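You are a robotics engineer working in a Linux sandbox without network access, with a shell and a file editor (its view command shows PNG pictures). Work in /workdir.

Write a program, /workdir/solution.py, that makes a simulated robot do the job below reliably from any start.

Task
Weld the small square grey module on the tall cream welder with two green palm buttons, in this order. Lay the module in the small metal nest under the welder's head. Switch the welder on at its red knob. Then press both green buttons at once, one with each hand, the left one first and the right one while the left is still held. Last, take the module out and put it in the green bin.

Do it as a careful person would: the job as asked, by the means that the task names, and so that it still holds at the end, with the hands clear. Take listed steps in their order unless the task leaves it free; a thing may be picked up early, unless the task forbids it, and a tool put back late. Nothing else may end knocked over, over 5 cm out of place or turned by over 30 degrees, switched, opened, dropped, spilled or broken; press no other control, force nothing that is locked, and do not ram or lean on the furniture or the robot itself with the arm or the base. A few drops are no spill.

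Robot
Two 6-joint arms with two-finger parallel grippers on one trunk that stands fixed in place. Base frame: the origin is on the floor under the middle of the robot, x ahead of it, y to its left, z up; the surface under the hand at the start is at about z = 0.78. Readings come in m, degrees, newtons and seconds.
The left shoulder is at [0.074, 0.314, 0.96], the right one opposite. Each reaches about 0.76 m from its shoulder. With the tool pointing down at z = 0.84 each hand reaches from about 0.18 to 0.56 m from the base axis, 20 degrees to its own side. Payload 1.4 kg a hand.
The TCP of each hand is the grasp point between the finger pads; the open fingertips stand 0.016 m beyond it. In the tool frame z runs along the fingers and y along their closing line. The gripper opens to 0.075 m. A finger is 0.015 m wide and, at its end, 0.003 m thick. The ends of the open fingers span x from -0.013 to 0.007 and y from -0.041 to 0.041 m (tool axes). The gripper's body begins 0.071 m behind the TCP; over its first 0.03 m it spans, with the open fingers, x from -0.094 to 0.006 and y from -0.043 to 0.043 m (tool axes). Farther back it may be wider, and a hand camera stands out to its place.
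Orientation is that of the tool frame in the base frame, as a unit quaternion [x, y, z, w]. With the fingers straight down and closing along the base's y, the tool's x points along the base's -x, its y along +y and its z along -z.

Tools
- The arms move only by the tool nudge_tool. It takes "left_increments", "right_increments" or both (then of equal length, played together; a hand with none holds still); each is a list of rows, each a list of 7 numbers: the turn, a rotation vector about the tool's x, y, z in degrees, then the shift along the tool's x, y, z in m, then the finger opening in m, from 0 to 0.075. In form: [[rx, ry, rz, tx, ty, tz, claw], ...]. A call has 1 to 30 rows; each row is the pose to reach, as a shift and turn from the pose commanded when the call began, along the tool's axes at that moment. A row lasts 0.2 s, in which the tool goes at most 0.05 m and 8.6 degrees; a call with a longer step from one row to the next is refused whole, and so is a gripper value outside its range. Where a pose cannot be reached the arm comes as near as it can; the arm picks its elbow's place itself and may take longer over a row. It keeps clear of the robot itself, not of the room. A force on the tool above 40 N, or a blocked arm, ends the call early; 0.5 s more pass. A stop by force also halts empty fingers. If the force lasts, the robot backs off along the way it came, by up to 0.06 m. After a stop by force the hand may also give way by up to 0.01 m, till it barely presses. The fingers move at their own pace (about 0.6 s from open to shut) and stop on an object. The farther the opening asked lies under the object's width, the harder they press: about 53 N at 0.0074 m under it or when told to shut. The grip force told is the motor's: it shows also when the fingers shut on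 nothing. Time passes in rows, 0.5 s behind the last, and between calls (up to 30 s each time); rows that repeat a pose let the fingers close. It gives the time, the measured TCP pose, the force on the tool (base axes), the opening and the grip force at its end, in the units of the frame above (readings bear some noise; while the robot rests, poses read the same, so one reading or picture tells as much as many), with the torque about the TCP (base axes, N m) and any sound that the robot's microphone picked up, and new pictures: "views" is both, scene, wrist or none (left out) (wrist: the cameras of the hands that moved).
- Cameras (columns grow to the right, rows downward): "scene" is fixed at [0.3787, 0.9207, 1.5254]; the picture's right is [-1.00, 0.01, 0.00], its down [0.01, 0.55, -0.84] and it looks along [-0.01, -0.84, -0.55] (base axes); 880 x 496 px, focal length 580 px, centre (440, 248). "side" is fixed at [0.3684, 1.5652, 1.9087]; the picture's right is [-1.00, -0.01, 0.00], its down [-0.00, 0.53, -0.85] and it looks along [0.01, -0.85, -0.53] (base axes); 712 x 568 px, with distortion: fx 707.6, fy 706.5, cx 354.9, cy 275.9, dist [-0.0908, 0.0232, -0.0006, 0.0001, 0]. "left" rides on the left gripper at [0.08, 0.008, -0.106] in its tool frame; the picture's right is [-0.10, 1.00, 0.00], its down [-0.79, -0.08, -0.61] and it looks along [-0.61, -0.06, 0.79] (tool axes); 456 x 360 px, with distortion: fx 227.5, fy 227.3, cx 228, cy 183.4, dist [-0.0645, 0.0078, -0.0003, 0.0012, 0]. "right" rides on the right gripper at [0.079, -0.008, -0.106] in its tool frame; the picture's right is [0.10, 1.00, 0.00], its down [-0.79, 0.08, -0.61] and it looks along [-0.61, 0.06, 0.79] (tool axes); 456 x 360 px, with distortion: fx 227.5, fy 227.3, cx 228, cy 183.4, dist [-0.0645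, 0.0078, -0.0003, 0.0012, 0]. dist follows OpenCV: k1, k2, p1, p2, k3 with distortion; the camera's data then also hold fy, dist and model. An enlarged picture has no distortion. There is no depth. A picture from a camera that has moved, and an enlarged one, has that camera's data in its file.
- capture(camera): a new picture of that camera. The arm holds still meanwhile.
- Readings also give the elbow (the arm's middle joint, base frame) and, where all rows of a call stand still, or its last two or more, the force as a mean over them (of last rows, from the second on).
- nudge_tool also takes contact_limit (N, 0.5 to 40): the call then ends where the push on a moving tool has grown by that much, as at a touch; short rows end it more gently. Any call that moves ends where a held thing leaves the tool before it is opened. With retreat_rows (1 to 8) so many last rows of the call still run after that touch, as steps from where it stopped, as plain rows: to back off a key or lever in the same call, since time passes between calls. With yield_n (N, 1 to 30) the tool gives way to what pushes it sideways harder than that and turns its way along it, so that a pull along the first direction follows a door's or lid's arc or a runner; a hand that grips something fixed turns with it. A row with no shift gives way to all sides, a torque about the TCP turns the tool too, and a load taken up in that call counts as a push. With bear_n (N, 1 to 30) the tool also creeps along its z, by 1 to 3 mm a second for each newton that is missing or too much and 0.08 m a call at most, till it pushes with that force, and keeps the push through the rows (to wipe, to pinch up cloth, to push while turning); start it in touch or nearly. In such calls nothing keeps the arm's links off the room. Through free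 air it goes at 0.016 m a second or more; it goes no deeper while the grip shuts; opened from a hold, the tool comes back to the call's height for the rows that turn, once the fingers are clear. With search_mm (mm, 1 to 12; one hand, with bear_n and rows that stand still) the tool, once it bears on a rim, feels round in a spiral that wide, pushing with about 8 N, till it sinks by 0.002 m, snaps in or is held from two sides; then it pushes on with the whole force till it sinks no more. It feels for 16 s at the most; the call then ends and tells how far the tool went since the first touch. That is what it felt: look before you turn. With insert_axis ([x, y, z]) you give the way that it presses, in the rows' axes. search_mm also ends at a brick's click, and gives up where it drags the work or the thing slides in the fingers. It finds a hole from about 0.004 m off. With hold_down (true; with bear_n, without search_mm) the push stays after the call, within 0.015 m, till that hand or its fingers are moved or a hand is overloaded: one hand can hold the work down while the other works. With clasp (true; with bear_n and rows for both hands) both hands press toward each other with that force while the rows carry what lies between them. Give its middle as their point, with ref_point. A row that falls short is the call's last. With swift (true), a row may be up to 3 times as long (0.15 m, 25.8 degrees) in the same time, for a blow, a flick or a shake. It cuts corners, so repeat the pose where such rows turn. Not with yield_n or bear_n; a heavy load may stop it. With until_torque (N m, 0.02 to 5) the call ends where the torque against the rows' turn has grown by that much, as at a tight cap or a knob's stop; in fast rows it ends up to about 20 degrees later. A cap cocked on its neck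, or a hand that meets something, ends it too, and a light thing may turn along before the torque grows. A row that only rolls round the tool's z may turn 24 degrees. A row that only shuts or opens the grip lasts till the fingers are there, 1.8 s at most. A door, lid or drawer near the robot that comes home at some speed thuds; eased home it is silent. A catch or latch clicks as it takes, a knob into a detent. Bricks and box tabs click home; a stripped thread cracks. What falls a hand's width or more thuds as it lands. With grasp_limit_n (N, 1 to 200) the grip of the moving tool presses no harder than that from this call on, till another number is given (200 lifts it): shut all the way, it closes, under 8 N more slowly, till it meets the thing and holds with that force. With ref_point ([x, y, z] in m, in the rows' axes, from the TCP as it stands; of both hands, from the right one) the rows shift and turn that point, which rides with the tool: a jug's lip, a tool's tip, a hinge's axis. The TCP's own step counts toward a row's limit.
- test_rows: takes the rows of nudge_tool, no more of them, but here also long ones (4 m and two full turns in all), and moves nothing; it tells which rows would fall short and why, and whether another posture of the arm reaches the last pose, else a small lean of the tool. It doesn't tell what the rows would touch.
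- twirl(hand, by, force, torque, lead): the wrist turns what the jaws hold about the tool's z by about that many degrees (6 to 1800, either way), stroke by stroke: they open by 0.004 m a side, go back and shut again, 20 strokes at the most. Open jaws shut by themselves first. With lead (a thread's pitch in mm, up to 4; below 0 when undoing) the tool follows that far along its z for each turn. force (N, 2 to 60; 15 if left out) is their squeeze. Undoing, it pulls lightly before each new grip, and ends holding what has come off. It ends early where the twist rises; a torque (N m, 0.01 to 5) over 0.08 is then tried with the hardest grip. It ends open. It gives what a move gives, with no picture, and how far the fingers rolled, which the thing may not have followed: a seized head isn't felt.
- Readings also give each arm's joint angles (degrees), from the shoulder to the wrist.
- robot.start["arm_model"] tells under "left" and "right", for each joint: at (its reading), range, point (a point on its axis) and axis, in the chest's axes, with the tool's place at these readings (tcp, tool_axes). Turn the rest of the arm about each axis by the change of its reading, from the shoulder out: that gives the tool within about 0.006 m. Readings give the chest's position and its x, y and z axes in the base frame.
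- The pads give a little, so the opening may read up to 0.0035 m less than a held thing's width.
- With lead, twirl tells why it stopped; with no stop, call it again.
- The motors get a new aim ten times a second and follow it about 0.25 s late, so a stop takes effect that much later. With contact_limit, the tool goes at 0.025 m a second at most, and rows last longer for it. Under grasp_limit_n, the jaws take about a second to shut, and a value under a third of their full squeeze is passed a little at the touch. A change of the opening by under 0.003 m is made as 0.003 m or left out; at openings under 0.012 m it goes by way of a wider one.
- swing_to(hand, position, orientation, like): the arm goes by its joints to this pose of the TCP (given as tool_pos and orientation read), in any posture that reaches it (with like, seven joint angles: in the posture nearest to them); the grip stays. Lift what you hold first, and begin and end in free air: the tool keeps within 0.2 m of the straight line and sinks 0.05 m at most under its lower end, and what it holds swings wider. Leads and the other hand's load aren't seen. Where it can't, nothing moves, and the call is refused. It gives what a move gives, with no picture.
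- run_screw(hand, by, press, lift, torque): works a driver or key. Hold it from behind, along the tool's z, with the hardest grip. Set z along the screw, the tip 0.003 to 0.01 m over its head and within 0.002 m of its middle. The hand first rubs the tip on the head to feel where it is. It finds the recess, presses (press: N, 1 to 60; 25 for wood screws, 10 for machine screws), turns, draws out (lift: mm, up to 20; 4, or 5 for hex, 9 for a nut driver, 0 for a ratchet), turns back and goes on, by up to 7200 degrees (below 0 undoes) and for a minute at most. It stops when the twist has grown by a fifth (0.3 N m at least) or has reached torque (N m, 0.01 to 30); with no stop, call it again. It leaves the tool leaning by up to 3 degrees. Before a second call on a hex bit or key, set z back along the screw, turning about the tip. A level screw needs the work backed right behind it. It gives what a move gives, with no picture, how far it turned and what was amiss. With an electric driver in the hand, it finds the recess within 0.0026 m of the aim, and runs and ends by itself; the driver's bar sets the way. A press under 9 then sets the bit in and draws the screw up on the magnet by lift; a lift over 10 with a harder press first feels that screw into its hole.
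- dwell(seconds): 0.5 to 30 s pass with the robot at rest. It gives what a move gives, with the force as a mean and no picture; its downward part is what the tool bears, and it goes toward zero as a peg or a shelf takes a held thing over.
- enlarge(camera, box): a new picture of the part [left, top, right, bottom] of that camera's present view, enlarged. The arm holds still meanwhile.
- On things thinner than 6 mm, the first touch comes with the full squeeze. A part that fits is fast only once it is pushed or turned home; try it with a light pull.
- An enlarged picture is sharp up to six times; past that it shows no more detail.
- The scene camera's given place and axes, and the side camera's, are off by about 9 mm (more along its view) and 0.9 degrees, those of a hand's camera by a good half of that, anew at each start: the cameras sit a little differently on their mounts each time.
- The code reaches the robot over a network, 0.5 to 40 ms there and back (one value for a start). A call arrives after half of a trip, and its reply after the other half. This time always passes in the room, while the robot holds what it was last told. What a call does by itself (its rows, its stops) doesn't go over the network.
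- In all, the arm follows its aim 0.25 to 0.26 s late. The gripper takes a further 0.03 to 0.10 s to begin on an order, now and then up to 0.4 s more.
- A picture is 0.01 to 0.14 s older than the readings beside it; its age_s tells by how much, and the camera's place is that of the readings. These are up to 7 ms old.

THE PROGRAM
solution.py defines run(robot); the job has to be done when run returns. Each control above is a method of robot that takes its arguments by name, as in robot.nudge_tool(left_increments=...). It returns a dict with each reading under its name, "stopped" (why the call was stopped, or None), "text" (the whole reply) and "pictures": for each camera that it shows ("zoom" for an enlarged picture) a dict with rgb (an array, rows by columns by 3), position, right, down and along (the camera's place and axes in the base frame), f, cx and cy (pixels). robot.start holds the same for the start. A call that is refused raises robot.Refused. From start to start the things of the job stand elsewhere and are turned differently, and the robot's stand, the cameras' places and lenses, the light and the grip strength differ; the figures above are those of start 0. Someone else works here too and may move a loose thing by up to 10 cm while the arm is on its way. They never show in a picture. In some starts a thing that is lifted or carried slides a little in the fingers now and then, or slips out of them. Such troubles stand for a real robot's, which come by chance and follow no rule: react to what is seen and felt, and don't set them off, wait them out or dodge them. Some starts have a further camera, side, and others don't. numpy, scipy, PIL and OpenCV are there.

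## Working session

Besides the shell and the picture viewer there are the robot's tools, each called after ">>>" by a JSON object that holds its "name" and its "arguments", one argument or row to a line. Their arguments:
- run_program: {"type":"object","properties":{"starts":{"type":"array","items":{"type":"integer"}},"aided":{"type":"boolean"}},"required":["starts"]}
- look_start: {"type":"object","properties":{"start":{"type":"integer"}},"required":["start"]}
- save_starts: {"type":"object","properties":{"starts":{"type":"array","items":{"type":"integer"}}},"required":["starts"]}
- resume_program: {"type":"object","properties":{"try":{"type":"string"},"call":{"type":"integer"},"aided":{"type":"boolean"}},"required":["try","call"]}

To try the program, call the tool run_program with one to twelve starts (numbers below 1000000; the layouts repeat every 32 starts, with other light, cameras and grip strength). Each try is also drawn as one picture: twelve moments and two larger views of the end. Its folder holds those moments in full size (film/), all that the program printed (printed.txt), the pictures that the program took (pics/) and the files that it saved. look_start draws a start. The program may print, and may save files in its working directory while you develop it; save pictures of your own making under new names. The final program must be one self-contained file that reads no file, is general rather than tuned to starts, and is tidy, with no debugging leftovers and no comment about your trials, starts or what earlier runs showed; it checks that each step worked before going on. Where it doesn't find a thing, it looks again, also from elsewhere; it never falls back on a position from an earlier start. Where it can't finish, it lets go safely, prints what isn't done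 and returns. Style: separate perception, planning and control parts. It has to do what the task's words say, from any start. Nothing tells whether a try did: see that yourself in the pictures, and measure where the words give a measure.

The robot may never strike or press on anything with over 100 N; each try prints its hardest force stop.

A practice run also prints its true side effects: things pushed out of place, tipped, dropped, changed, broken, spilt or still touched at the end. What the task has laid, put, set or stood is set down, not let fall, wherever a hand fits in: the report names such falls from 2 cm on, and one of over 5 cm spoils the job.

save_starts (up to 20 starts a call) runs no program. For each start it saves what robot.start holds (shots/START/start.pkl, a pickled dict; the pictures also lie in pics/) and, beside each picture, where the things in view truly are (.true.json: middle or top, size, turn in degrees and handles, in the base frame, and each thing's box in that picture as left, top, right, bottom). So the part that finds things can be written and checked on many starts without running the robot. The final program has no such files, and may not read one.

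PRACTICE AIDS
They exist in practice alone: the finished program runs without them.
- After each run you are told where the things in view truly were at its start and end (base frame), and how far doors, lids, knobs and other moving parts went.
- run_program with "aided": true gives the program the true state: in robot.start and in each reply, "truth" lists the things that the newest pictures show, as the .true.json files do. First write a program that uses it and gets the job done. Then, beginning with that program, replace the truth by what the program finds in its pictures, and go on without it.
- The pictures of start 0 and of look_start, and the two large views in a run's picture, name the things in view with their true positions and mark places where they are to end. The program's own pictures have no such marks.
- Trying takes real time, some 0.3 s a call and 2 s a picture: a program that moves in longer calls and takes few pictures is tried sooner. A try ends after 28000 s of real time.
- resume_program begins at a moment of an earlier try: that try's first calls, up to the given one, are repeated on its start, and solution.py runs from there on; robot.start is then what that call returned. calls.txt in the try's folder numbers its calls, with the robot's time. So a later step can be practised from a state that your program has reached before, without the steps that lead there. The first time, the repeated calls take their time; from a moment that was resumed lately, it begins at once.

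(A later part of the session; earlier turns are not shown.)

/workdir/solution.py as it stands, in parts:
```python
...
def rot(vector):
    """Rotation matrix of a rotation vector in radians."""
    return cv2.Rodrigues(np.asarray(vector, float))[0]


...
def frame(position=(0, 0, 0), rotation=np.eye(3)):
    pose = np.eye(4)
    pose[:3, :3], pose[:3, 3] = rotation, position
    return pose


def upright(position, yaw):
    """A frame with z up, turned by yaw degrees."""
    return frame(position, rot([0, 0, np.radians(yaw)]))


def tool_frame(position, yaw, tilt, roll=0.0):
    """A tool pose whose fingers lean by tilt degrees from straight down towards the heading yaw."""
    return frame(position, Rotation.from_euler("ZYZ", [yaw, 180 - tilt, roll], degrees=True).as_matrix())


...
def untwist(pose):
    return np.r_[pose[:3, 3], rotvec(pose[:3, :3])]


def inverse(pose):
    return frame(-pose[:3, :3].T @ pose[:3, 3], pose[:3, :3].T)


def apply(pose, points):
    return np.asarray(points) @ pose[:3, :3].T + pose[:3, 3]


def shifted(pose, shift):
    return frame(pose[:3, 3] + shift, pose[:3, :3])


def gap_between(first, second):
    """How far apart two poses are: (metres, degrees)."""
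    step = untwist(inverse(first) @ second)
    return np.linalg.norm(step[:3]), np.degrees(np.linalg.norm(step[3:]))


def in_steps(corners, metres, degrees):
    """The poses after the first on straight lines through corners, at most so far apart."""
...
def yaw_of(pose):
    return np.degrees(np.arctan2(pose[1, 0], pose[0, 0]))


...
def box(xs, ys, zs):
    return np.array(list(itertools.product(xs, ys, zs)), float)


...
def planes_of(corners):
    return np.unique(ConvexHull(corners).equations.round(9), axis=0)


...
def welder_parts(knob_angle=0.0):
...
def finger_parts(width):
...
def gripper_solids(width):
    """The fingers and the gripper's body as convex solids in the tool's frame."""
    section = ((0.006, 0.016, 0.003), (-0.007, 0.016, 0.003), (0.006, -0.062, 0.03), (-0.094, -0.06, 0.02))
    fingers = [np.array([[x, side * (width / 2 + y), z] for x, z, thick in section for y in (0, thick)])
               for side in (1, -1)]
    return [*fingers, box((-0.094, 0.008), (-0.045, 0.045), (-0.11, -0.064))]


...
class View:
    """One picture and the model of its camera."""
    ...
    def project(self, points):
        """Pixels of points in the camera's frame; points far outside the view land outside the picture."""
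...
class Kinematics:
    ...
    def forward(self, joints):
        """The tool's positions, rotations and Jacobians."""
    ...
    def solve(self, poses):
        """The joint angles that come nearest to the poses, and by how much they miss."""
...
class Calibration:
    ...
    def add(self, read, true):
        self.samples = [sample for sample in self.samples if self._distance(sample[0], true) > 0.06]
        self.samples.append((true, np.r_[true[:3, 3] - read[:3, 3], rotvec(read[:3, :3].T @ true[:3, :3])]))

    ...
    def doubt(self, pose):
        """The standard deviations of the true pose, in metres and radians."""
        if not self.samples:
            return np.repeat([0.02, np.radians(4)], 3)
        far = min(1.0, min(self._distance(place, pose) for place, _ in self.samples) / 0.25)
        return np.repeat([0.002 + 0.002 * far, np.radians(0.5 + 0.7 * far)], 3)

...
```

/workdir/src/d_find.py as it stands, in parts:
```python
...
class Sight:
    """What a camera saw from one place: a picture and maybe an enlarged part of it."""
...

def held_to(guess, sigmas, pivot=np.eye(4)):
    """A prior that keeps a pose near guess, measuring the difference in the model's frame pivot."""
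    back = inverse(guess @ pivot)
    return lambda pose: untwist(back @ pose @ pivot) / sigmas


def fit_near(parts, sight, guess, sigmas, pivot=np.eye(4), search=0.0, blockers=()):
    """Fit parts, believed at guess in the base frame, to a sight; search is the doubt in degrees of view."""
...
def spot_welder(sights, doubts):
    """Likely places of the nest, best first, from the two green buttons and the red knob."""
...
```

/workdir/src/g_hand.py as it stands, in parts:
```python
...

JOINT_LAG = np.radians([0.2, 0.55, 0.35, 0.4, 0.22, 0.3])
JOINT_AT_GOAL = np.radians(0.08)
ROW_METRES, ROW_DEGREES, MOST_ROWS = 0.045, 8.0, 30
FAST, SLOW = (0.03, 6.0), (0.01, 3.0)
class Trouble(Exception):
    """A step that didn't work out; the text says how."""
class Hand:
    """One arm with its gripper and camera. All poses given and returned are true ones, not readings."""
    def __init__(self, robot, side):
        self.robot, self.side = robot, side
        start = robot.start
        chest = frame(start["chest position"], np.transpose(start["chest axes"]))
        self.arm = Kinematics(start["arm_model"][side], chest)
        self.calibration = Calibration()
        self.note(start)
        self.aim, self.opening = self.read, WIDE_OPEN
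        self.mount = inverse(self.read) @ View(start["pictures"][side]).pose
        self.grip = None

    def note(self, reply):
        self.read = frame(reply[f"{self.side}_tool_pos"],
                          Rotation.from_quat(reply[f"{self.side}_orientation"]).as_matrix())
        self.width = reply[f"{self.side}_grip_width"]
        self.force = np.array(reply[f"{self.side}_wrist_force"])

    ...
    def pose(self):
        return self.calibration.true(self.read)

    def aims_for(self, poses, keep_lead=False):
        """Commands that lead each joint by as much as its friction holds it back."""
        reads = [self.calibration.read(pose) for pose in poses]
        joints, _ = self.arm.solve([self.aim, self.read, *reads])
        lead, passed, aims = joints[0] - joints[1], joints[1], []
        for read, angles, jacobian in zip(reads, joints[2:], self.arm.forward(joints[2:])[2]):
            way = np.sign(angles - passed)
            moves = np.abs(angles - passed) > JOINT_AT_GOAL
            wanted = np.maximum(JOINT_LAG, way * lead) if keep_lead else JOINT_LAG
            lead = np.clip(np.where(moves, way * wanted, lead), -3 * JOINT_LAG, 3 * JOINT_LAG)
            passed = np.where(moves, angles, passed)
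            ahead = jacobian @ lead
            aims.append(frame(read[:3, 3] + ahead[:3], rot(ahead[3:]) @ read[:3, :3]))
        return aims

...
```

```bash
cd /workdir && python3 - <<'EOF'
p='src/g_hand.py'; s=open(p).read()
s=s.replace('''        self.grip = None

''','''        self.lag = JOINT_LAG.copy()
        self.grip = None

''')
s=s.replace("JOINT_LAG = np.radians([0.2, 0.55, 0.35, 0.4, 0.22, 0.3])\nJOINT_AT_GOAL = np.radians(0.08)","JOINT_LAG = np.radians([0.2, 0.65, 0.45, 0.45, 0.27, 0.32])\nJOINT_AT_GOAL = np.radians(0.1)")
i=s.index('    def aims_for')
s=s[:i]+'''    def look(self, points=None):
        """A picture from the hand's camera, with the given points enlarged if there are any."""
        reply = self.robot.capture(camera=self.side)
        self.note(reply)
        views, camera = [View(reply["pictures"][self.side])], self.pose @ self.mount
        if points is not None:
            pixels = views[0].project(apply(inverse(camera), points))
            corners = np.clip([pixels.min(axis=0) - 10, pixels.max(axis=0) + 10], 0, views[0].size - 1).astype(int)
            if np.all(corners[1] - corners[0] > 20):
                reply = self.robot.enlarge(camera=self.side, box=corners.ravel().tolist())
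                views.append(View(reply["pictures"]["zoom"]))
        return Sight(views, camera, blockers_of(gripper_solids(self.width), inverse(self.mount), 0.0015))

    def aims_for(self, poses, keep_lead=False):
        """Commands that lead each joint by as much as its friction holds it back."""
        reads = [self.calibration.read(pose) for pose in poses]
        joints, _ = self.arm.solve([self.aim, self.read, *reads])
        lead, passed, aims = joints[0] - joints[1], joints[1], []
        for read, angles, jacobian in zip(reads, joints[2:], self.arm.forward(joints[2:])[2]):
            way = np.sign(angles - passed)
            moves = np.abs(angles - passed) > JOINT_AT_GOAL
            wanted = np.maximum(0.85 * self.lag, way * lead) if keep_lead else self.lag
            lead = np.clip(np.where(moves, way * wanted, lead), -3 * self.lag, 3 * self.lag)
            passed = np.where(moves, angles, passed)
            ahead = jacobian @ lead
            aims.append(frame(read[:3, 3] + ahead[:3], rot(ahead[3:]) @ read[:3, :3]))
        return aims

    def learn_lag(self, before):
        """After a free move from the reading before, see how far the joints that moved stay behind."""
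        (aim, now, earlier), miss = self.arm.solve([self.aim, self.read, before])
        behind = np.sign(now - earlier) * (aim - now)
        telling = (np.abs(now - earlier) > np.radians(2)) & (behind > 0) & (behind < 2 * JOINT_LAG) & (miss.max() < 0.001)
        self.lag = np.where(telling, 0.75 * self.lag + 0.25 * behind, self.lag)

    def rows(self, aims):
        steps = [untwist(inverse(self.aim) @ aim) for aim in aims]
        return [[*np.degrees(step[3:]).tolist(), *step[:3].tolist(), self.opening] for step in steps]

    def follow(self, reply, aims):
        """Keep track of the command; after a stop it lies on the rows' line, as far along as the tool got."""
        self.note(reply)
        if reply["stopped"]:
            line = [self.aim, *in_steps([self.aim, *aims], 0.001, 1.0)]
            self.aim = min(line, key=lambda aim: np.dot(gap_between(aim, self.read), (1, 0.0005)))
        else:
            self.aim = aims[-1]

    def play(self, aims, **options):
        """Send the aims; returns why the robot stopped early, or None."""
        aims = in_steps([self.aim, *aims], ROW_METRES, ROW_DEGREES)
        for first in range(0, len(aims), MOST_ROWS):
            batch = aims[first:first + MOST_ROWS]
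            reply = self.robot.nudge_tool(**{f"{self.side}_increments": self.rows(batch)}, **options)
            self.follow(reply, batch)
            if reply["stopped"]:
                return reply["stopped"]
        return None

    def move(self, corners, pace=FAST):
        """Go through free air along straight lines."""
        path = in_steps([self.pose, *corners], *pace)
        stopped = self.play(self.aims_for(path))
        if stopped:
            raise Trouble(f"the {self.side} hand was stopped on its way ({stopped})")
        if len(path) > 2:
            self.learn_lag(self.calibration.read(path[-3]))

    def settle(self, pose, metres=0.002, degrees=0.8):
        """Correct the command till the readings say that the hand is at pose."""
        for _ in range(4):
            if np.all(np.less(gap_between(self.pose, pose), (metres, degrees))):
                break
            self.play(in_steps([self.aim, *self.aims_for([pose], keep_lead=True)], 0.004, 1.0))

    def feel(self, pose, newtons=7.0):
        """Go slowly towards pose till something is touched; tells whether that happened."""
        return self.play(self.aims_for(in_steps([self.pose, pose], 0.004, 2.0)), contact_limit=newtons) is not None

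    def set_opening(self, opening, **options):
        self.opening = float(opening)
        self.play([self.aim] * 3, **options)
'''
open(p,'w').write(s)
p='src/d_find.py'; s=open(p).read()
s=s.replace('''def held_to(''','''def blockers_of(solids, to_camera, margin):
    """Solids as they hide things from a camera, grown by margin."""
    return tuple(planes_of(apply(to_camera, corners)) - [0, 0, 0, margin] for corners in solids)


def held_to(''')
open(p,'w').write(s)
EOF
cat > exp.py <<'EOF'

def calibrate_camera(hand):
    parts = finger_parts(hand.width)
    sight = hand.look(apply(hand.pose, box((-0.03, 0.015), (-0.06, 0.06), (0.0, 0.016))))
    sight = Sight(sight.views, sight.camera)
    fit = fit_near(parts, sight, hand.pose, np.repeat([0.006, 0.008], 3), pivot=hand.mount, search=5)
    old=hand.mount
    hand.mount = inverse(fit.pose) @ sight.camera
    print('mount',hand.side,round(fit.support,2),(hand.mount[:3,3]-old[:3,3])*1e3)
    return sight,fit

def register(hand, welder, search, zoom=True):
    sight = hand.look(apply(welder, box((-0.07, 0.04), (-0.135, 0.135), (-0.01, 0.01))) if zoom else None)
    fit = fit_near(welder_parts(), sight, welder, hand.calibration.doubt(hand.pose), inverse(welder) @ hand.pose, search)
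    return sight,fit

def run(robot):
    import pickle
    np.set_printoptions(precision=1, suppress=True, linewidth=200)
    T={t['name']:t for t in robot.start['truth']} if isinstance(robot.start['truth'],list) else robot.start['truth']
    S=[Sight([View(p)],View(p).pose) for k,p in robot.start['pictures'].items() if k in('scene','side')]
    W=spot_welder(S,[1.5]*len(S))[0]; log=[]; first=True
    def rec(tag,H,s,fit=None):
        for v in s.views: v._maps={}
        log.append((tag,H.side,[v.__dict__ for v in s.views],s.camera,s.blockers,fit and (fit.pose,fit.support),W.copy(),H.pose,H.read))
    for side,y in (('left',1),('right',-1)):
        H=Hand(robot,side)
        H.move([shifted(H.pose,[-.03,0,.08]),W@tool_frame([-.22,.3*y,.13],0,10)])
        rec('finger',H,*calibrate_camera(H))
        H.move([W@tool_frame([-.25,.2*y,.2],-10*y,25),W@tool_frame([-.2,.1*y,.2],-20*y,38)])
        s,f=register(H,W,12 if first else 8,False); rec('welder',H,s,f)
        if first: W=upright([*f.pose[:2,3],.825],0); print('W err',(W[:3,3]-T['ultrasonic welder nest']['top'])*1e3,yaw_of(f.pose)); first=False
        H.calibration.add(H.read,W@inverse(f.pose)@H.pose); a=f.support
        H.move([W@tool_frame([-.2,.1*y,.2],-20*y,38)])
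        s,f=register(H,W,2); rec('welder',H,s,f); H.calibration.add(H.read,W@inverse(f.pose)@H.pose)
        print(side,round(a,2),round(f.support,2),untwist(inverse(W)@f.pose)*[1e3,1e3,1e3,57,57,57],H.calibration.samples[-1][1]*[1e3,1e3,1e3,57,57,57])
        H.move([W@tool_frame([-.25,.22 if y>0 else -.32,.22],0,15)])
        rec('table',H,H.look())
        H.move([tool_frame([.33,.36*y,1.0],0,15)])
    pickle.dump((T,log),open('log.pkl','wb'))
EOF
cat src/*.py exp.py > solution.py; python3 -c "import solution"
```

```text
(no output)
```

>>> {"name": "run_program", "arguments": {
  "starts": [0,3,8,10,17,23],
  "aided": true
}}

```text
start 0: the program crashed; ended at 3 s after 2 calls; force stops 0; side effects: none; picture: runs/011_start0/film.png
truly, at the start (base frame, m): switch module middle [0.547, 0.327, 0.79], turned -165.0 degrees; ultrasonic welder nest top [0.59, 0.1, 0.825], turned -90.0 degrees; ultrasonic welder power switch middle [0.539, 0.1, 1.07], turned to -0.0 degrees (shut 0.0, open 90.0); ultrasonic welder left palm button middle [0.54, 0.215, 0.822], slid to -0.0 (shut 0.0, open 0.004); ultrasonic welder right palm button middle [0.54, -0.015, 0.822], slid to -0.0 (shut 0.0, open 0.004); parts bin middle [0.509, -0.194, 0.81], turned 100.0 degrees; insulating tape middle [0.49, 0.506, 0.789], turned 0.0 degrees; cross screwdriver middle [0.55, -0.63, 0.795], turned 15.0 degrees; screw station power switch middle [0.547, -0.685, 0.825], turned to -0.0 degrees (shut 0.0, open 90.0); ultrasonic welder tool middle [0.59, 0.1, 0.91], slid to -0.0 (shut 0.0, open 0.012)
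truly, at the end (base frame, m): switch module middle [0.547, 0.327, 0.79], turned -165.0 degrees; ultrasonic welder nest top [0.59, 0.1, 0.825], turned -90.0 degrees; ultrasonic welder power switch middle [0.539, 0.1, 1.07], turned to -0.0 degrees (shut 0.0, open 90.0); ultrasonic welder left palm button middle [0.54, 0.215, 0.822], slid to -0.0 (shut 0.0, open 0.004); ultrasonic welder right palm button middle [0.54, -0.015, 0.822], slid to -0.0 (shut 0.0, open 0.004); parts bin middle [0.509, -0.194, 0.81], turned 100.0 degrees; insulating tape middle [0.49, 0.506, 0.789], turned 0.0 degrees; ultrasonic welder tool middle [0.59, 0.1, 0.91], slid to -0.0 (shut 0.0, open 0.012); ultrasonic welder ram middle [0.59, 0.1, 1.008], slid to -0.0 (shut 0.0, open 0.06); cross screwdriver middle [0.55, -0.63, 0.795], turned 15.0 degrees; screw station power switch middle [0.547, -0.685, 0.825], turned to -0.0 degrees (shut 0.0, open 90.0)
truly, parts that move: ultrasonic welder power switch turns from 0 (shut) to 90 (open) degrees: -0 at the start, -0 to -0 on the way, -0 at the end; ultrasonic welder left palm button slides from 0 (shut) to 4 (open) mm: -0 at the start, -0 to -0 on the way, -0 at the end; ultrasonic welder right palm button slides from 0 (shut) to 4 (open) mm: -0 at the start, -0 to -0 on the way, -0 at the end; screw station power switch turns from 0 (shut) to 90 (open) degrees: -0 at the start, -0 to -0 on the way, -0 at the end; ultrasonic welder tool slides from 0 (shut) to 12 (open) mm: -0 at the start, -0 to -0 on the way, -0 at the end; ultrasonic welder ram slides from 0 (shut) to 60 (open) mm: -0 at the start, -0 to -0 on the way, -0 at the end
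Traceback (most recent call last):
  File "solution.py", line 770, in run
    rec('finger',H,*calibrate_camera(H))
                    ~~~~~~~~~~~~~~~~^^^
  File "solution.py", line 745, in calibrate_camera
    sight = hand.look(apply(hand.pose, box((-0.03, 0.015), (-0.06, 0.06), (0.0, 0.016))))
  File "solution.py", line 663, in look
    self.note(reply)
    ~~~~~~~~~^^^^^^^
  File "solution.py", line 651, in note
    self.read = frame(reply[f"{self.side}_tool_pos"],
                      ~~~~~^^^^^^^^^^^^^^^^^^^^^^^^^
KeyError: 'left_tool_pos'

start 3: the program crashed; ended at 2 s after 2 calls; force stops 0; side effects: none; picture: runs/011_start3/film.png
truly, at the start (base frame, m): switch module middle [0.519, 0.21, 0.79], turned 82.0 degrees; ultrasonic welder nest top [0.64, 0.05, 0.825], turned -90.0 degrees; ultrasonic welder power switch middle [0.589, 0.05, 1.07], turned to -0.0 degrees (shut 0.0, open 90.0); ultrasonic welder left palm button middle [0.59, 0.165, 0.822], slid to -0.0 (shut 0.0, open 0.004); ultrasonic welder right palm button middle [0.59, -0.065, 0.822], slid to -0.0 (shut 0.0, open 0.004); parts bin middle [0.588, -0.254, 0.81], turned 127.0 degrees; insulating tape middle [0.54, 0.301, 0.789], turned 0.0 degrees; ultrasonic welder tool middle [0.64, 0.05, 0.91], slid to -0.0 (shut 0.0, open 0.012); ultrasonic welder ram middle [0.64, 0.05, 1.008], slid to -0.0 (shut 0.0, open 0.06); cross screwdriver middle [0.6, -0.68, 0.795], turned 15.0 degrees
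truly, at the end (base frame, m): switch module middle [0.519, 0.21, 0.79], turned 82.0 degrees; ultrasonic welder nest top [0.64, 0.05, 0.825], turned -90.0 degrees; ultrasonic welder power switch middle [0.589, 0.05, 1.07], turned to -0.0 degrees (shut 0.0, open 90.0); ultrasonic welder left palm button middle [0.59, 0.165, 0.822], slid to -0.0 (shut 0.0, open 0.004); ultrasonic welder right palm button middle [0.59, -0.065, 0.822], slid to -0.0 (shut 0.0, open 0.004); parts bin middle [0.588, -0.254, 0.81], turned 127.0 degrees; insulating tape middle [0.54, 0.301, 0.789], turned 0.0 degrees; ultrasonic welder tool middle [0.64, 0.05, 0.91], slid to -0.0 (shut 0.0, open 0.012); ultrasonic welder ram middle [0.64, 0.05, 1.008], slid to -0.0 (shut 0.0, open 0.06); cross screwdriver middle [0.6, -0.68, 0.795], turned 15.0 degrees
truly, parts that move: ultrasonic welder power switch turns from 0 (shut) to 90 (open) degrees: -0 at the start, -0 to -0 on the way, -0 at the end; ultrasonic welder left palm button slides from 0 (shut) to 4 (open) mm: -0 at the start, -0 to -0 on the way, -0 at the end; ultrasonic welder right palm button slides from 0 (shut) to 4 (open) mm: -0 at the start, -0 to -0 on the way, -0 at the end; ultrasonic welder tool slides from 0 (shut) to 12 (open) mm: -0 at the start, -0 to -0 on the way, -0 at the end; ultrasonic welder ram slides from 0 (shut) to 60 (open) mm: -0 at the start, -0 to -0 on the way, -0 at the end
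Traceback (most recent call last):
  File "solution.py", line 770, in run
    rec('finger',H,*calibrate_camera(H))
                    ~~~~~~~~~~~~~~~~^^^
  File "solution.py", line 745, in calibrate_camera
    sight = hand.look(apply(hand.pose, box((-0.03, 0.015), (-0.06, 0.06), (0.0, 0.016))))
  File "solution.py", line 663, in look
    self.note(reply)
    ~~~~~~~~~^^^^^^^
  File "solution.py", line 651, in note
    self.read = frame(reply[f"{self.side}_tool_pos"],
                      ~~~~~^^^^^^^^^^^^^^^^^^^^^^^^^
KeyError: 'left_tool_pos'

start 8: the program crashed; ended at 3 s after 2 calls; force stops 0; side effects: none; picture: runs/011_start8/film.png
truly, at the start (base frame, m): switch module middle [0.607, 0.337, 0.79], turned -166.0 degrees; ultrasonic welder nest top [0.64, 0.1, 0.825], turned -90.0 degrees; ultrasonic welder power switch middle [0.589, 0.1, 1.07], turned to -0.0 degrees (shut 0.0, open 90.0); ultrasonic welder left palm button middle [0.59, 0.215, 0.822], slid to -0.0 (shut 0.0, open 0.004); ultrasonic welder right palm button middle [0.59, -0.015, 0.822], slid to -0.0 (shut 0.0, open 0.004); parts bin middle [0.75, -0.2, 0.81], turned 0.0 degrees; cross screwdriver middle [0.6, -0.63, 0.795], turned 15.0 degrees; insulating tape middle [0.71, 0.46, 0.789], turned 0.0 degrees
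truly, at the end (base frame, m): switch module middle [0.607, 0.337, 0.79], turned -166.0 degrees; ultrasonic welder nest top [0.64, 0.1, 0.825], turned -90.0 degrees; ultrasonic welder power switch middle [0.589, 0.1, 1.07], turned to -0.0 degrees (shut 0.0, open 90.0); ultrasonic welder left palm button middle [0.59, 0.215, 0.822], slid to -0.0 (shut 0.0, open 0.004); ultrasonic welder right palm button middle [0.59, -0.015, 0.822], slid to -0.0 (shut 0.0, open 0.004); parts bin middle [0.75, -0.2, 0.81], turned 0.0 degrees; insulating tape middle [0.71, 0.46, 0.789], turned 0.0 degrees; ultrasonic welder tool middle [0.64, 0.1, 0.91], slid to -0.0 (shut 0.0, open 0.012); ultrasonic welder ram middle [0.64, 0.1, 1.008], slid to -0.0 (shut 0.0, open 0.06); cross screwdriver middle [0.6, -0.63, 0.795], turned 15.0 degrees
truly, parts that move: ultrasonic welder power switch turns from 0 (shut) to 90 (open) degrees: -0 at the start, -0 to -0 on the way, -0 at the end; ultrasonic welder left palm button slides from 0 (shut) to 4 (open) mm: -0 at the start, -0 to -0 on the way, -0 at the end; ultrasonic welder right palm button slides from 0 (shut) to 4 (open) mm: -0 at the start, -0 to -0 on the way, -0 at the end; ultrasonic welder tool slides from 0 (shut) to 12 (open) mm: -0 at the start, -0 to -0 on the way, -0 at the end; ultrasonic welder ram slides from 0 (shut) to 60 (open) mm: -0 at the start, -0 to -0 on the way, -0 at the end
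Traceback (most recent call last):
  File "solution.py", line 770, in run
    rec('finger',H,*calibrate_camera(H))
                    ~~~~~~~~~~~~~~~~^^^
  File "solution.py", line 745, in calibrate_camera
    sight = hand.look(apply(hand.pose, box((-0.03, 0.015), (-0.06, 0.06), (0.0, 0.016))))
  File "solution.py", line 663, in look
    self.note(reply)
    ~~~~~~~~~^^^^^^^
  File "solution.py", line 651, in note
    self.read = frame(reply[f"{self.side}_tool_pos"],
                      ~~~~~^^^^^^^^^^^^^^^^^^^^^^^^^
KeyError: 'left_tool_pos'

start 10: the program crashed; ended at 2 s after 2 calls; force stops 0; side effects: none; picture: runs/011_start10/film.png
truly, at the start (base frame, m): switch module middle [0.693, 0.307, 0.79], turned -179.0 degrees; ultrasonic welder nest top [0.69, 0.0, 0.825], turned -90.0 degrees; ultrasonic welder power switch middle [0.639, 0.0, 1.07], turned to -0.0 degrees (shut 0.0, open 90.0); ultrasonic welder left palm button middle [0.64, 0.115, 0.822], slid to -0.0 (shut 0.0, open 0.004); ultrasonic welder right palm button middle [0.64, -0.115, 0.822], slid to -0.0 (shut 0.0, open 0.004); parts bin middle [0.606, -0.244, 0.81], turned -37.0 degrees; insulating tape middle [0.59, 0.431, 0.789], turned 0.0 degrees; ultrasonic welder tool middle [0.69, 0.0, 0.91], slid to -0.0 (shut 0.0, open 0.012); ultrasonic welder ram middle [0.69, 0.0, 1.008], slid to -0.0 (shut 0.0, open 0.06)
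truly, at the end (base frame, m): switch module middle [0.693, 0.307, 0.79], turned -179.0 degrees; ultrasonic welder nest top [0.69, 0.0, 0.825], turned -90.0 degrees; ultrasonic welder power switch middle [0.639, 0.0, 1.07], turned to -0.0 degrees (shut 0.0, open 90.0); ultrasonic welder left palm button middle [0.64, 0.115, 0.822], slid to -0.0 (shut 0.0, open 0.004); ultrasonic welder right palm button middle [0.64, -0.115, 0.822], slid to -0.0 (shut 0.0, open 0.004); parts bin middle [0.606, -0.244, 0.81], turned -37.0 degrees; insulating tape middle [0.59, 0.431, 0.789], turned 0.0 degrees; ultrasonic welder tool middle [0.69, 0.0, 0.91], slid to -0.0 (shut 0.0, open 0.012); ultrasonic welder ram middle [0.69, 0.0, 1.008], slid to -0.0 (shut 0.0, open 0.06)
truly, parts that move: ultrasonic welder power switch turns from 0 (shut) to 90 (open) degrees: -0 at the start, -0 to -0 on the way, -0 at the end; ultrasonic welder left palm button slides from 0 (shut) to 4 (open) mm: -0 at the start, -0 to -0 on the way, -0 at the end; ultrasonic welder right palm button slides from 0 (shut) to 4 (open) mm: -0 at the start, -0 to -0 on the way, -0 at the end; ultrasonic welder tool slides from 0 (shut) to 12 (open) mm: -0 at the start, -0 to -0 on the way, -0 at the end; ultrasonic welder ram slides from 0 (shut) to 60 (open) mm: -0 at the start, -0 to -0 on the way, -0 at the end
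Traceback (most recent call last):
  File "solution.py", line 770, in run
    rec('finger',H,*calibrate_camera(H))
                    ~~~~~~~~~~~~~~~~^^^
  File "solution.py", line 745, in calibrate_camera
    sight = hand.look(apply(hand.pose, box((-0.03, 0.015), (-0.06, 0.06), (0.0, 0.016))))
  File "solution.py", line 663, in look
    self.note(reply)
    ~~~~~~~~~^^^^^^^
  File "solution.py", line 651, in note
    self.read = frame(reply[f"{self.side}_tool_pos"],
                      ~~~~~^^^^^^^^^^^^^^^^^^^^^^^^^
KeyError: 'left_tool_pos'

start 17: the program crashed; ended at 2 s after 2 calls; force stops 0; side effects: none; picture: runs/011_start17/film.png
truly, at the start (base frame, m): switch module middle [0.495, -0.012, 0.79], turned 84.0 degrees; ultrasonic welder nest top [0.64, 0.0, 0.825], turned -90.0 degrees; ultrasonic welder power switch middle [0.589, 0.0, 1.07], turned to -0.0 degrees (shut 0.0, open 90.0); ultrasonic welder left palm button middle [0.59, 0.115, 0.822], slid to -0.0 (shut 0.0, open 0.004); ultrasonic welder right palm button middle [0.59, -0.115, 0.822], slid to -0.0 (shut 0.0, open 0.004); parts bin middle [0.608, -0.512, 0.81], turned 16.0 degrees; insulating tape middle [0.54, 0.232, 0.789], turned 0.0 degrees; ultrasonic welder tool middle [0.64, 0.0, 0.91], slid to -0.0 (shut 0.0, open 0.012); ultrasonic welder ram middle [0.64, 0.0, 1.008], slid to -0.0 (shut 0.0, open 0.06)
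truly, at the end (base frame, m): switch module middle [0.495, -0.012, 0.79], turned 84.0 degrees; ultrasonic welder nest top [0.64, 0.0, 0.825], turned -90.0 degrees; ultrasonic welder power switch middle [0.589, 0.0, 1.07], turned to -0.0 degrees (shut 0.0, open 90.0); ultrasonic welder left palm button middle [0.59, 0.115, 0.822], slid to -0.0 (shut 0.0, open 0.004); ultrasonic welder right palm button middle [0.59, -0.115, 0.822], slid to -0.0 (shut 0.0, open 0.004); parts bin middle [0.608, -0.512, 0.81], turned 16.0 degrees; insulating tape middle [0.54, 0.232, 0.789], turned 0.0 degrees; ultrasonic welder tool middle [0.64, 0.0, 0.91], slid to -0.0 (shut 0.0, open 0.012); ultrasonic welder ram middle [0.64, 0.0, 1.008], slid to -0.0 (shut 0.0, open 0.06)
truly, parts that move: ultrasonic welder power switch turns from 0 (shut) to 90 (open) degrees: -0 at the start, -0 to -0 on the way, -0 at the end; ultrasonic welder left palm button slides from 0 (shut) to 4 (open) mm: -0 at the start, -0 to -0 on the way, -0 at the end; ultrasonic welder right palm button slides from 0 (shut) to 4 (open) mm: -0 at the start, -0 to -0 on the way, -0 at the end; ultrasonic welder tool slides from 0 (shut) to 12 (open) mm: -0 at the start, -0 to -0 on the way, -0 at the end; ultrasonic welder ram slides from 0 (shut) to 60 (open) mm: -0 at the start, -0 to -0 on the way, -0 at the end
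Traceback (most recent call last):
  File "solution.py", line 770, in run
    rec('finger',H,*calibrate_camera(H))
                    ~~~~~~~~~~~~~~~~^^^
  File "solution.py", line 745, in calibrate_camera
    sight = hand.look(apply(hand.pose, box((-0.03, 0.015), (-0.06, 0.06), (0.0, 0.016))))
  File "solution.py", line 663, in look
    self.note(reply)
    ~~~~~~~~~^^^^^^^
  File "solution.py", line 651, in note
    self.read = frame(reply[f"{self.side}_tool_pos"],
                      ~~~~~^^^^^^^^^^^^^^^^^^^^^^^^^
KeyError: 'left_tool_pos'

start 23: the program crashed; ended at 3 s after 2 calls; force stops 0; side effects: none; picture: runs/011_start23/film.png
truly, at the start (base frame, m): switch module middle [0.486, 0.348, 0.79], turned 179.0 degrees; ultrasonic welder nest top [0.64, 0.25, 0.825], turned -90.0 degrees; ultrasonic welder power switch middle [0.589, 0.25, 1.07], turned to -0.0 degrees (shut 0.0, open 90.0); ultrasonic welder left palm button middle [0.59, 0.365, 0.822], slid to -0.0 (shut 0.0, open 0.004); ultrasonic welder right palm button middle [0.59, 0.135, 0.822], slid to -0.0 (shut 0.0, open 0.004); parts bin middle [0.556, -0.278, 0.81], turned 28.0 degrees; insulating tape middle [0.54, 0.439, 0.789], turned 0.0 degrees; ultrasonic welder tool middle [0.64, 0.25, 0.91], slid to -0.0 (shut 0.0, open 0.012); ultrasonic welder ram middle [0.64, 0.25, 1.008], slid to -0.0 (shut 0.0, open 0.06); cross screwdriver middle [0.6, -0.48, 0.795], turned 15.0 degrees; screw station power switch middle [0.597, -0.535, 0.825], turned to -0.0 degrees (shut 0.0, open 90.0)
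truly, at the end (base frame, m): switch module middle [0.486, 0.348, 0.79], turned 179.0 degrees; ultrasonic welder nest top [0.64, 0.25, 0.825], turned -90.0 degrees; ultrasonic welder power switch middle [0.589, 0.25, 1.07], turned to -0.0 degrees (shut 0.0, open 90.0); ultrasonic welder left palm button middle [0.59, 0.365, 0.822], slid to -0.0 (shut 0.0, open 0.004); ultrasonic welder right palm button middle [0.59, 0.135, 0.822], slid to -0.0 (shut 0.0, open 0.004); parts bin middle [0.556, -0.278, 0.81], turned 28.0 degrees; insulating tape middle [0.54, 0.439, 0.789], turned 0.0 degrees; cross screwdriver middle [0.6, -0.48, 0.795], turned 15.0 degrees; screw station power switch middle [0.597, -0.535, 0.825], turned to -0.0 degrees (shut 0.0, open 90.0); ultrasonic welder tool middle [0.64, 0.25, 0.91], slid to -0.0 (shut 0.0, open 0.012); ultrasonic welder ram middle [0.64, 0.25, 1.008], slid to -0.0 (shut 0.0, open 0.06)
truly, parts that move: ultrasonic welder power switch turns from 0 (shut) to 90 (open) degrees: -0 at the start, -0 to -0 on the way, -0 at the end; ultrasonic welder left palm button slides from 0 (shut) to 4 (open) mm: -0 at the start, -0 to -0 on the way, -0 at the end; ultrasonic welder right palm button slides from 0 (shut) to 4 (open) mm: -0 at the start, -0 to -0 on the way, -0 at the end; ultrasonic welder tool slides from 0 (shut) to 12 (open) mm: -0 at the start, -0 to -0 on the way, -0 at the end; ultrasonic welder ram slides from 0 (shut) to 60 (open) mm: -0 at the start, -0 to -0 on the way, -0 at the end; screw station power switch turns from 0 (shut) to 90 (open) degrees: -0 at the start, -0 to -0 on the way, -0 at the end
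Traceback (most recent call last):
  File "solution.py", line 770, in run
    rec('finger',H,*calibrate_camera(H))
                    ~~~~~~~~~~~~~~~~^^^
  File "solution.py", line 745, in calibrate_camera
    sight = hand.look(apply(hand.pose, box((-0.03, 0.015), (-0.06, 0.06), (0.0, 0.016))))
  File "solution.py", line 663, in look
    self.note(reply)
    ~~~~~~~~~^^^^^^^
  File "solution.py", line 651, in note
    self.read = frame(reply[f"{self.side}_tool_pos"],
                      ~~~~~^^^^^^^^^^^^^^^^^^^^^^^^^
KeyError: 'left_tool_pos'
```

```bash
cd /workdir && python3 - <<'EOF'
p='src/g_hand.py'; s=open(p).read()
s=s.replace('''        reply = self.robot.capture(camera=self.side)
        self.note(reply)
        views, camera = [View(reply["pictures"][self.side])], self.pose @ self.mount
''','''        self.note(self.robot.dwell(seconds=0.5))
        views, camera = [View(self.robot.capture(camera=self.side)["pictures"][self.side])], self.pose @ self.mount
''')
open(p,'w').write(s)
EOF
cat src/*.py exp.py > solution.py; python3 -c "import solution"
```

```text
(no output)
```

>>> {"name": "run_program", "arguments": {
  "starts": [0],
  "aided": true
}}

```text
start 0: the program ran to its end; ended at 28 s after 30 calls; force stops 0; side effects: none; picture: runs/012_start0/film.png
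truly, at the start (base frame, m): switch module middle [0.547, 0.327, 0.79], turned -165.0 degrees; ultrasonic welder nest top [0.59, 0.1, 0.825], turned -90.0 degrees; ultrasonic welder power switch middle [0.539, 0.1, 1.07], turned to -0.0 degrees (shut 0.0, open 90.0); ultrasonic welder left palm button middle [0.54, 0.215, 0.822], slid to -0.0 (shut 0.0, open 0.004); ultrasonic welder right palm button middle [0.54, -0.015, 0.822], slid to -0.0 (shut 0.0, open 0.004); parts bin middle [0.509, -0.194, 0.81], turned 100.0 degrees; insulating tape middle [0.49, 0.506, 0.789], turned 0.0 degrees; cross screwdriver middle [0.55, -0.63, 0.795], turned 15.0 degrees; screw station power switch middle [0.547, -0.685, 0.825], turned to -0.0 degrees (shut 0.0, open 90.0); ultrasonic welder tool middle [0.59, 0.1, 0.91], slid to -0.0 (shut 0.0, open 0.012)
truly, at the end (base frame, m): switch module middle [0.547, 0.327, 0.79], turned -165.0 degrees; ultrasonic welder nest top [0.59, 0.1, 0.825], turned -90.0 degrees; ultrasonic welder power switch middle [0.539, 0.1, 1.07], turned to -0.0 degrees (shut 0.0, open 90.0); ultrasonic welder left palm button middle [0.54, 0.215, 0.822], slid to -0.0 (shut 0.0, open 0.004); ultrasonic welder right palm button middle [0.54, -0.015, 0.822], slid to -0.0 (shut 0.0, open 0.004); parts bin middle [0.509, -0.194, 0.81], turned 100.0 degrees; insulating tape middle [0.49, 0.506, 0.789], turned 0.0 degrees; ultrasonic welder ram middle [0.59, 0.1, 1.008], slid to -0.0 (shut 0.0, open 0.06); ultrasonic welder tool middle [0.59, 0.1, 0.91], slid to -0.0 (shut 0.0, open 0.012); cross screwdriver middle [0.55, -0.63, 0.795], turned 15.0 degrees; screw station power switch middle [0.547, -0.685, 0.825], turned to -0.0 degrees (shut 0.0, open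 90.0)
truly, parts that move: ultrasonic welder power switch turns from 0 (shut) to 90 (open) degrees: -0 at the start, -0 to -0 on the way, -0 at the end; ultrasonic welder left palm button slides from 0 (shut) to 4 (open) mm: -0 at the start, -0 to -0 on the way, -0 at the end; ultrasonic welder right palm button slides from 0 (shut) to 4 (open) mm: -0 at the start, -0 to -0 on the way, -0 at the end; screw station power switch turns from 0 (shut) to 90 (open) degrees: -0 at the start, -0 to -0 on the way, -0 at the end; ultrasonic welder tool slides from 0 (shut) to 12 (open) mm: -0 at the start, -0 to -0 on the way, -0 at the end; ultrasonic welder ram slides from 0 (shut) to 60 (open) mm: -0 at the start, -0 to -0 on the way, -0 at the end
mount left 0.94 [ 2.2  5.8 -2.7]
W err [10.5 -1.6  0. ] 1.3127736201700935
left 0.86 0.86 [ 1.4  2.2  1.4  0.1 -0.2  0.1] [10.2  0.9 -6.7  1.1  2.9  0.8]
mount right 0.83 [ 9.3 -2.3 -8.6]
right 0.85 0.87 [-0.3  1.1  1.1  0.1  0.   0. ] [14.1 -5.7 -4.5  2.7  1.1 -5.2]
```

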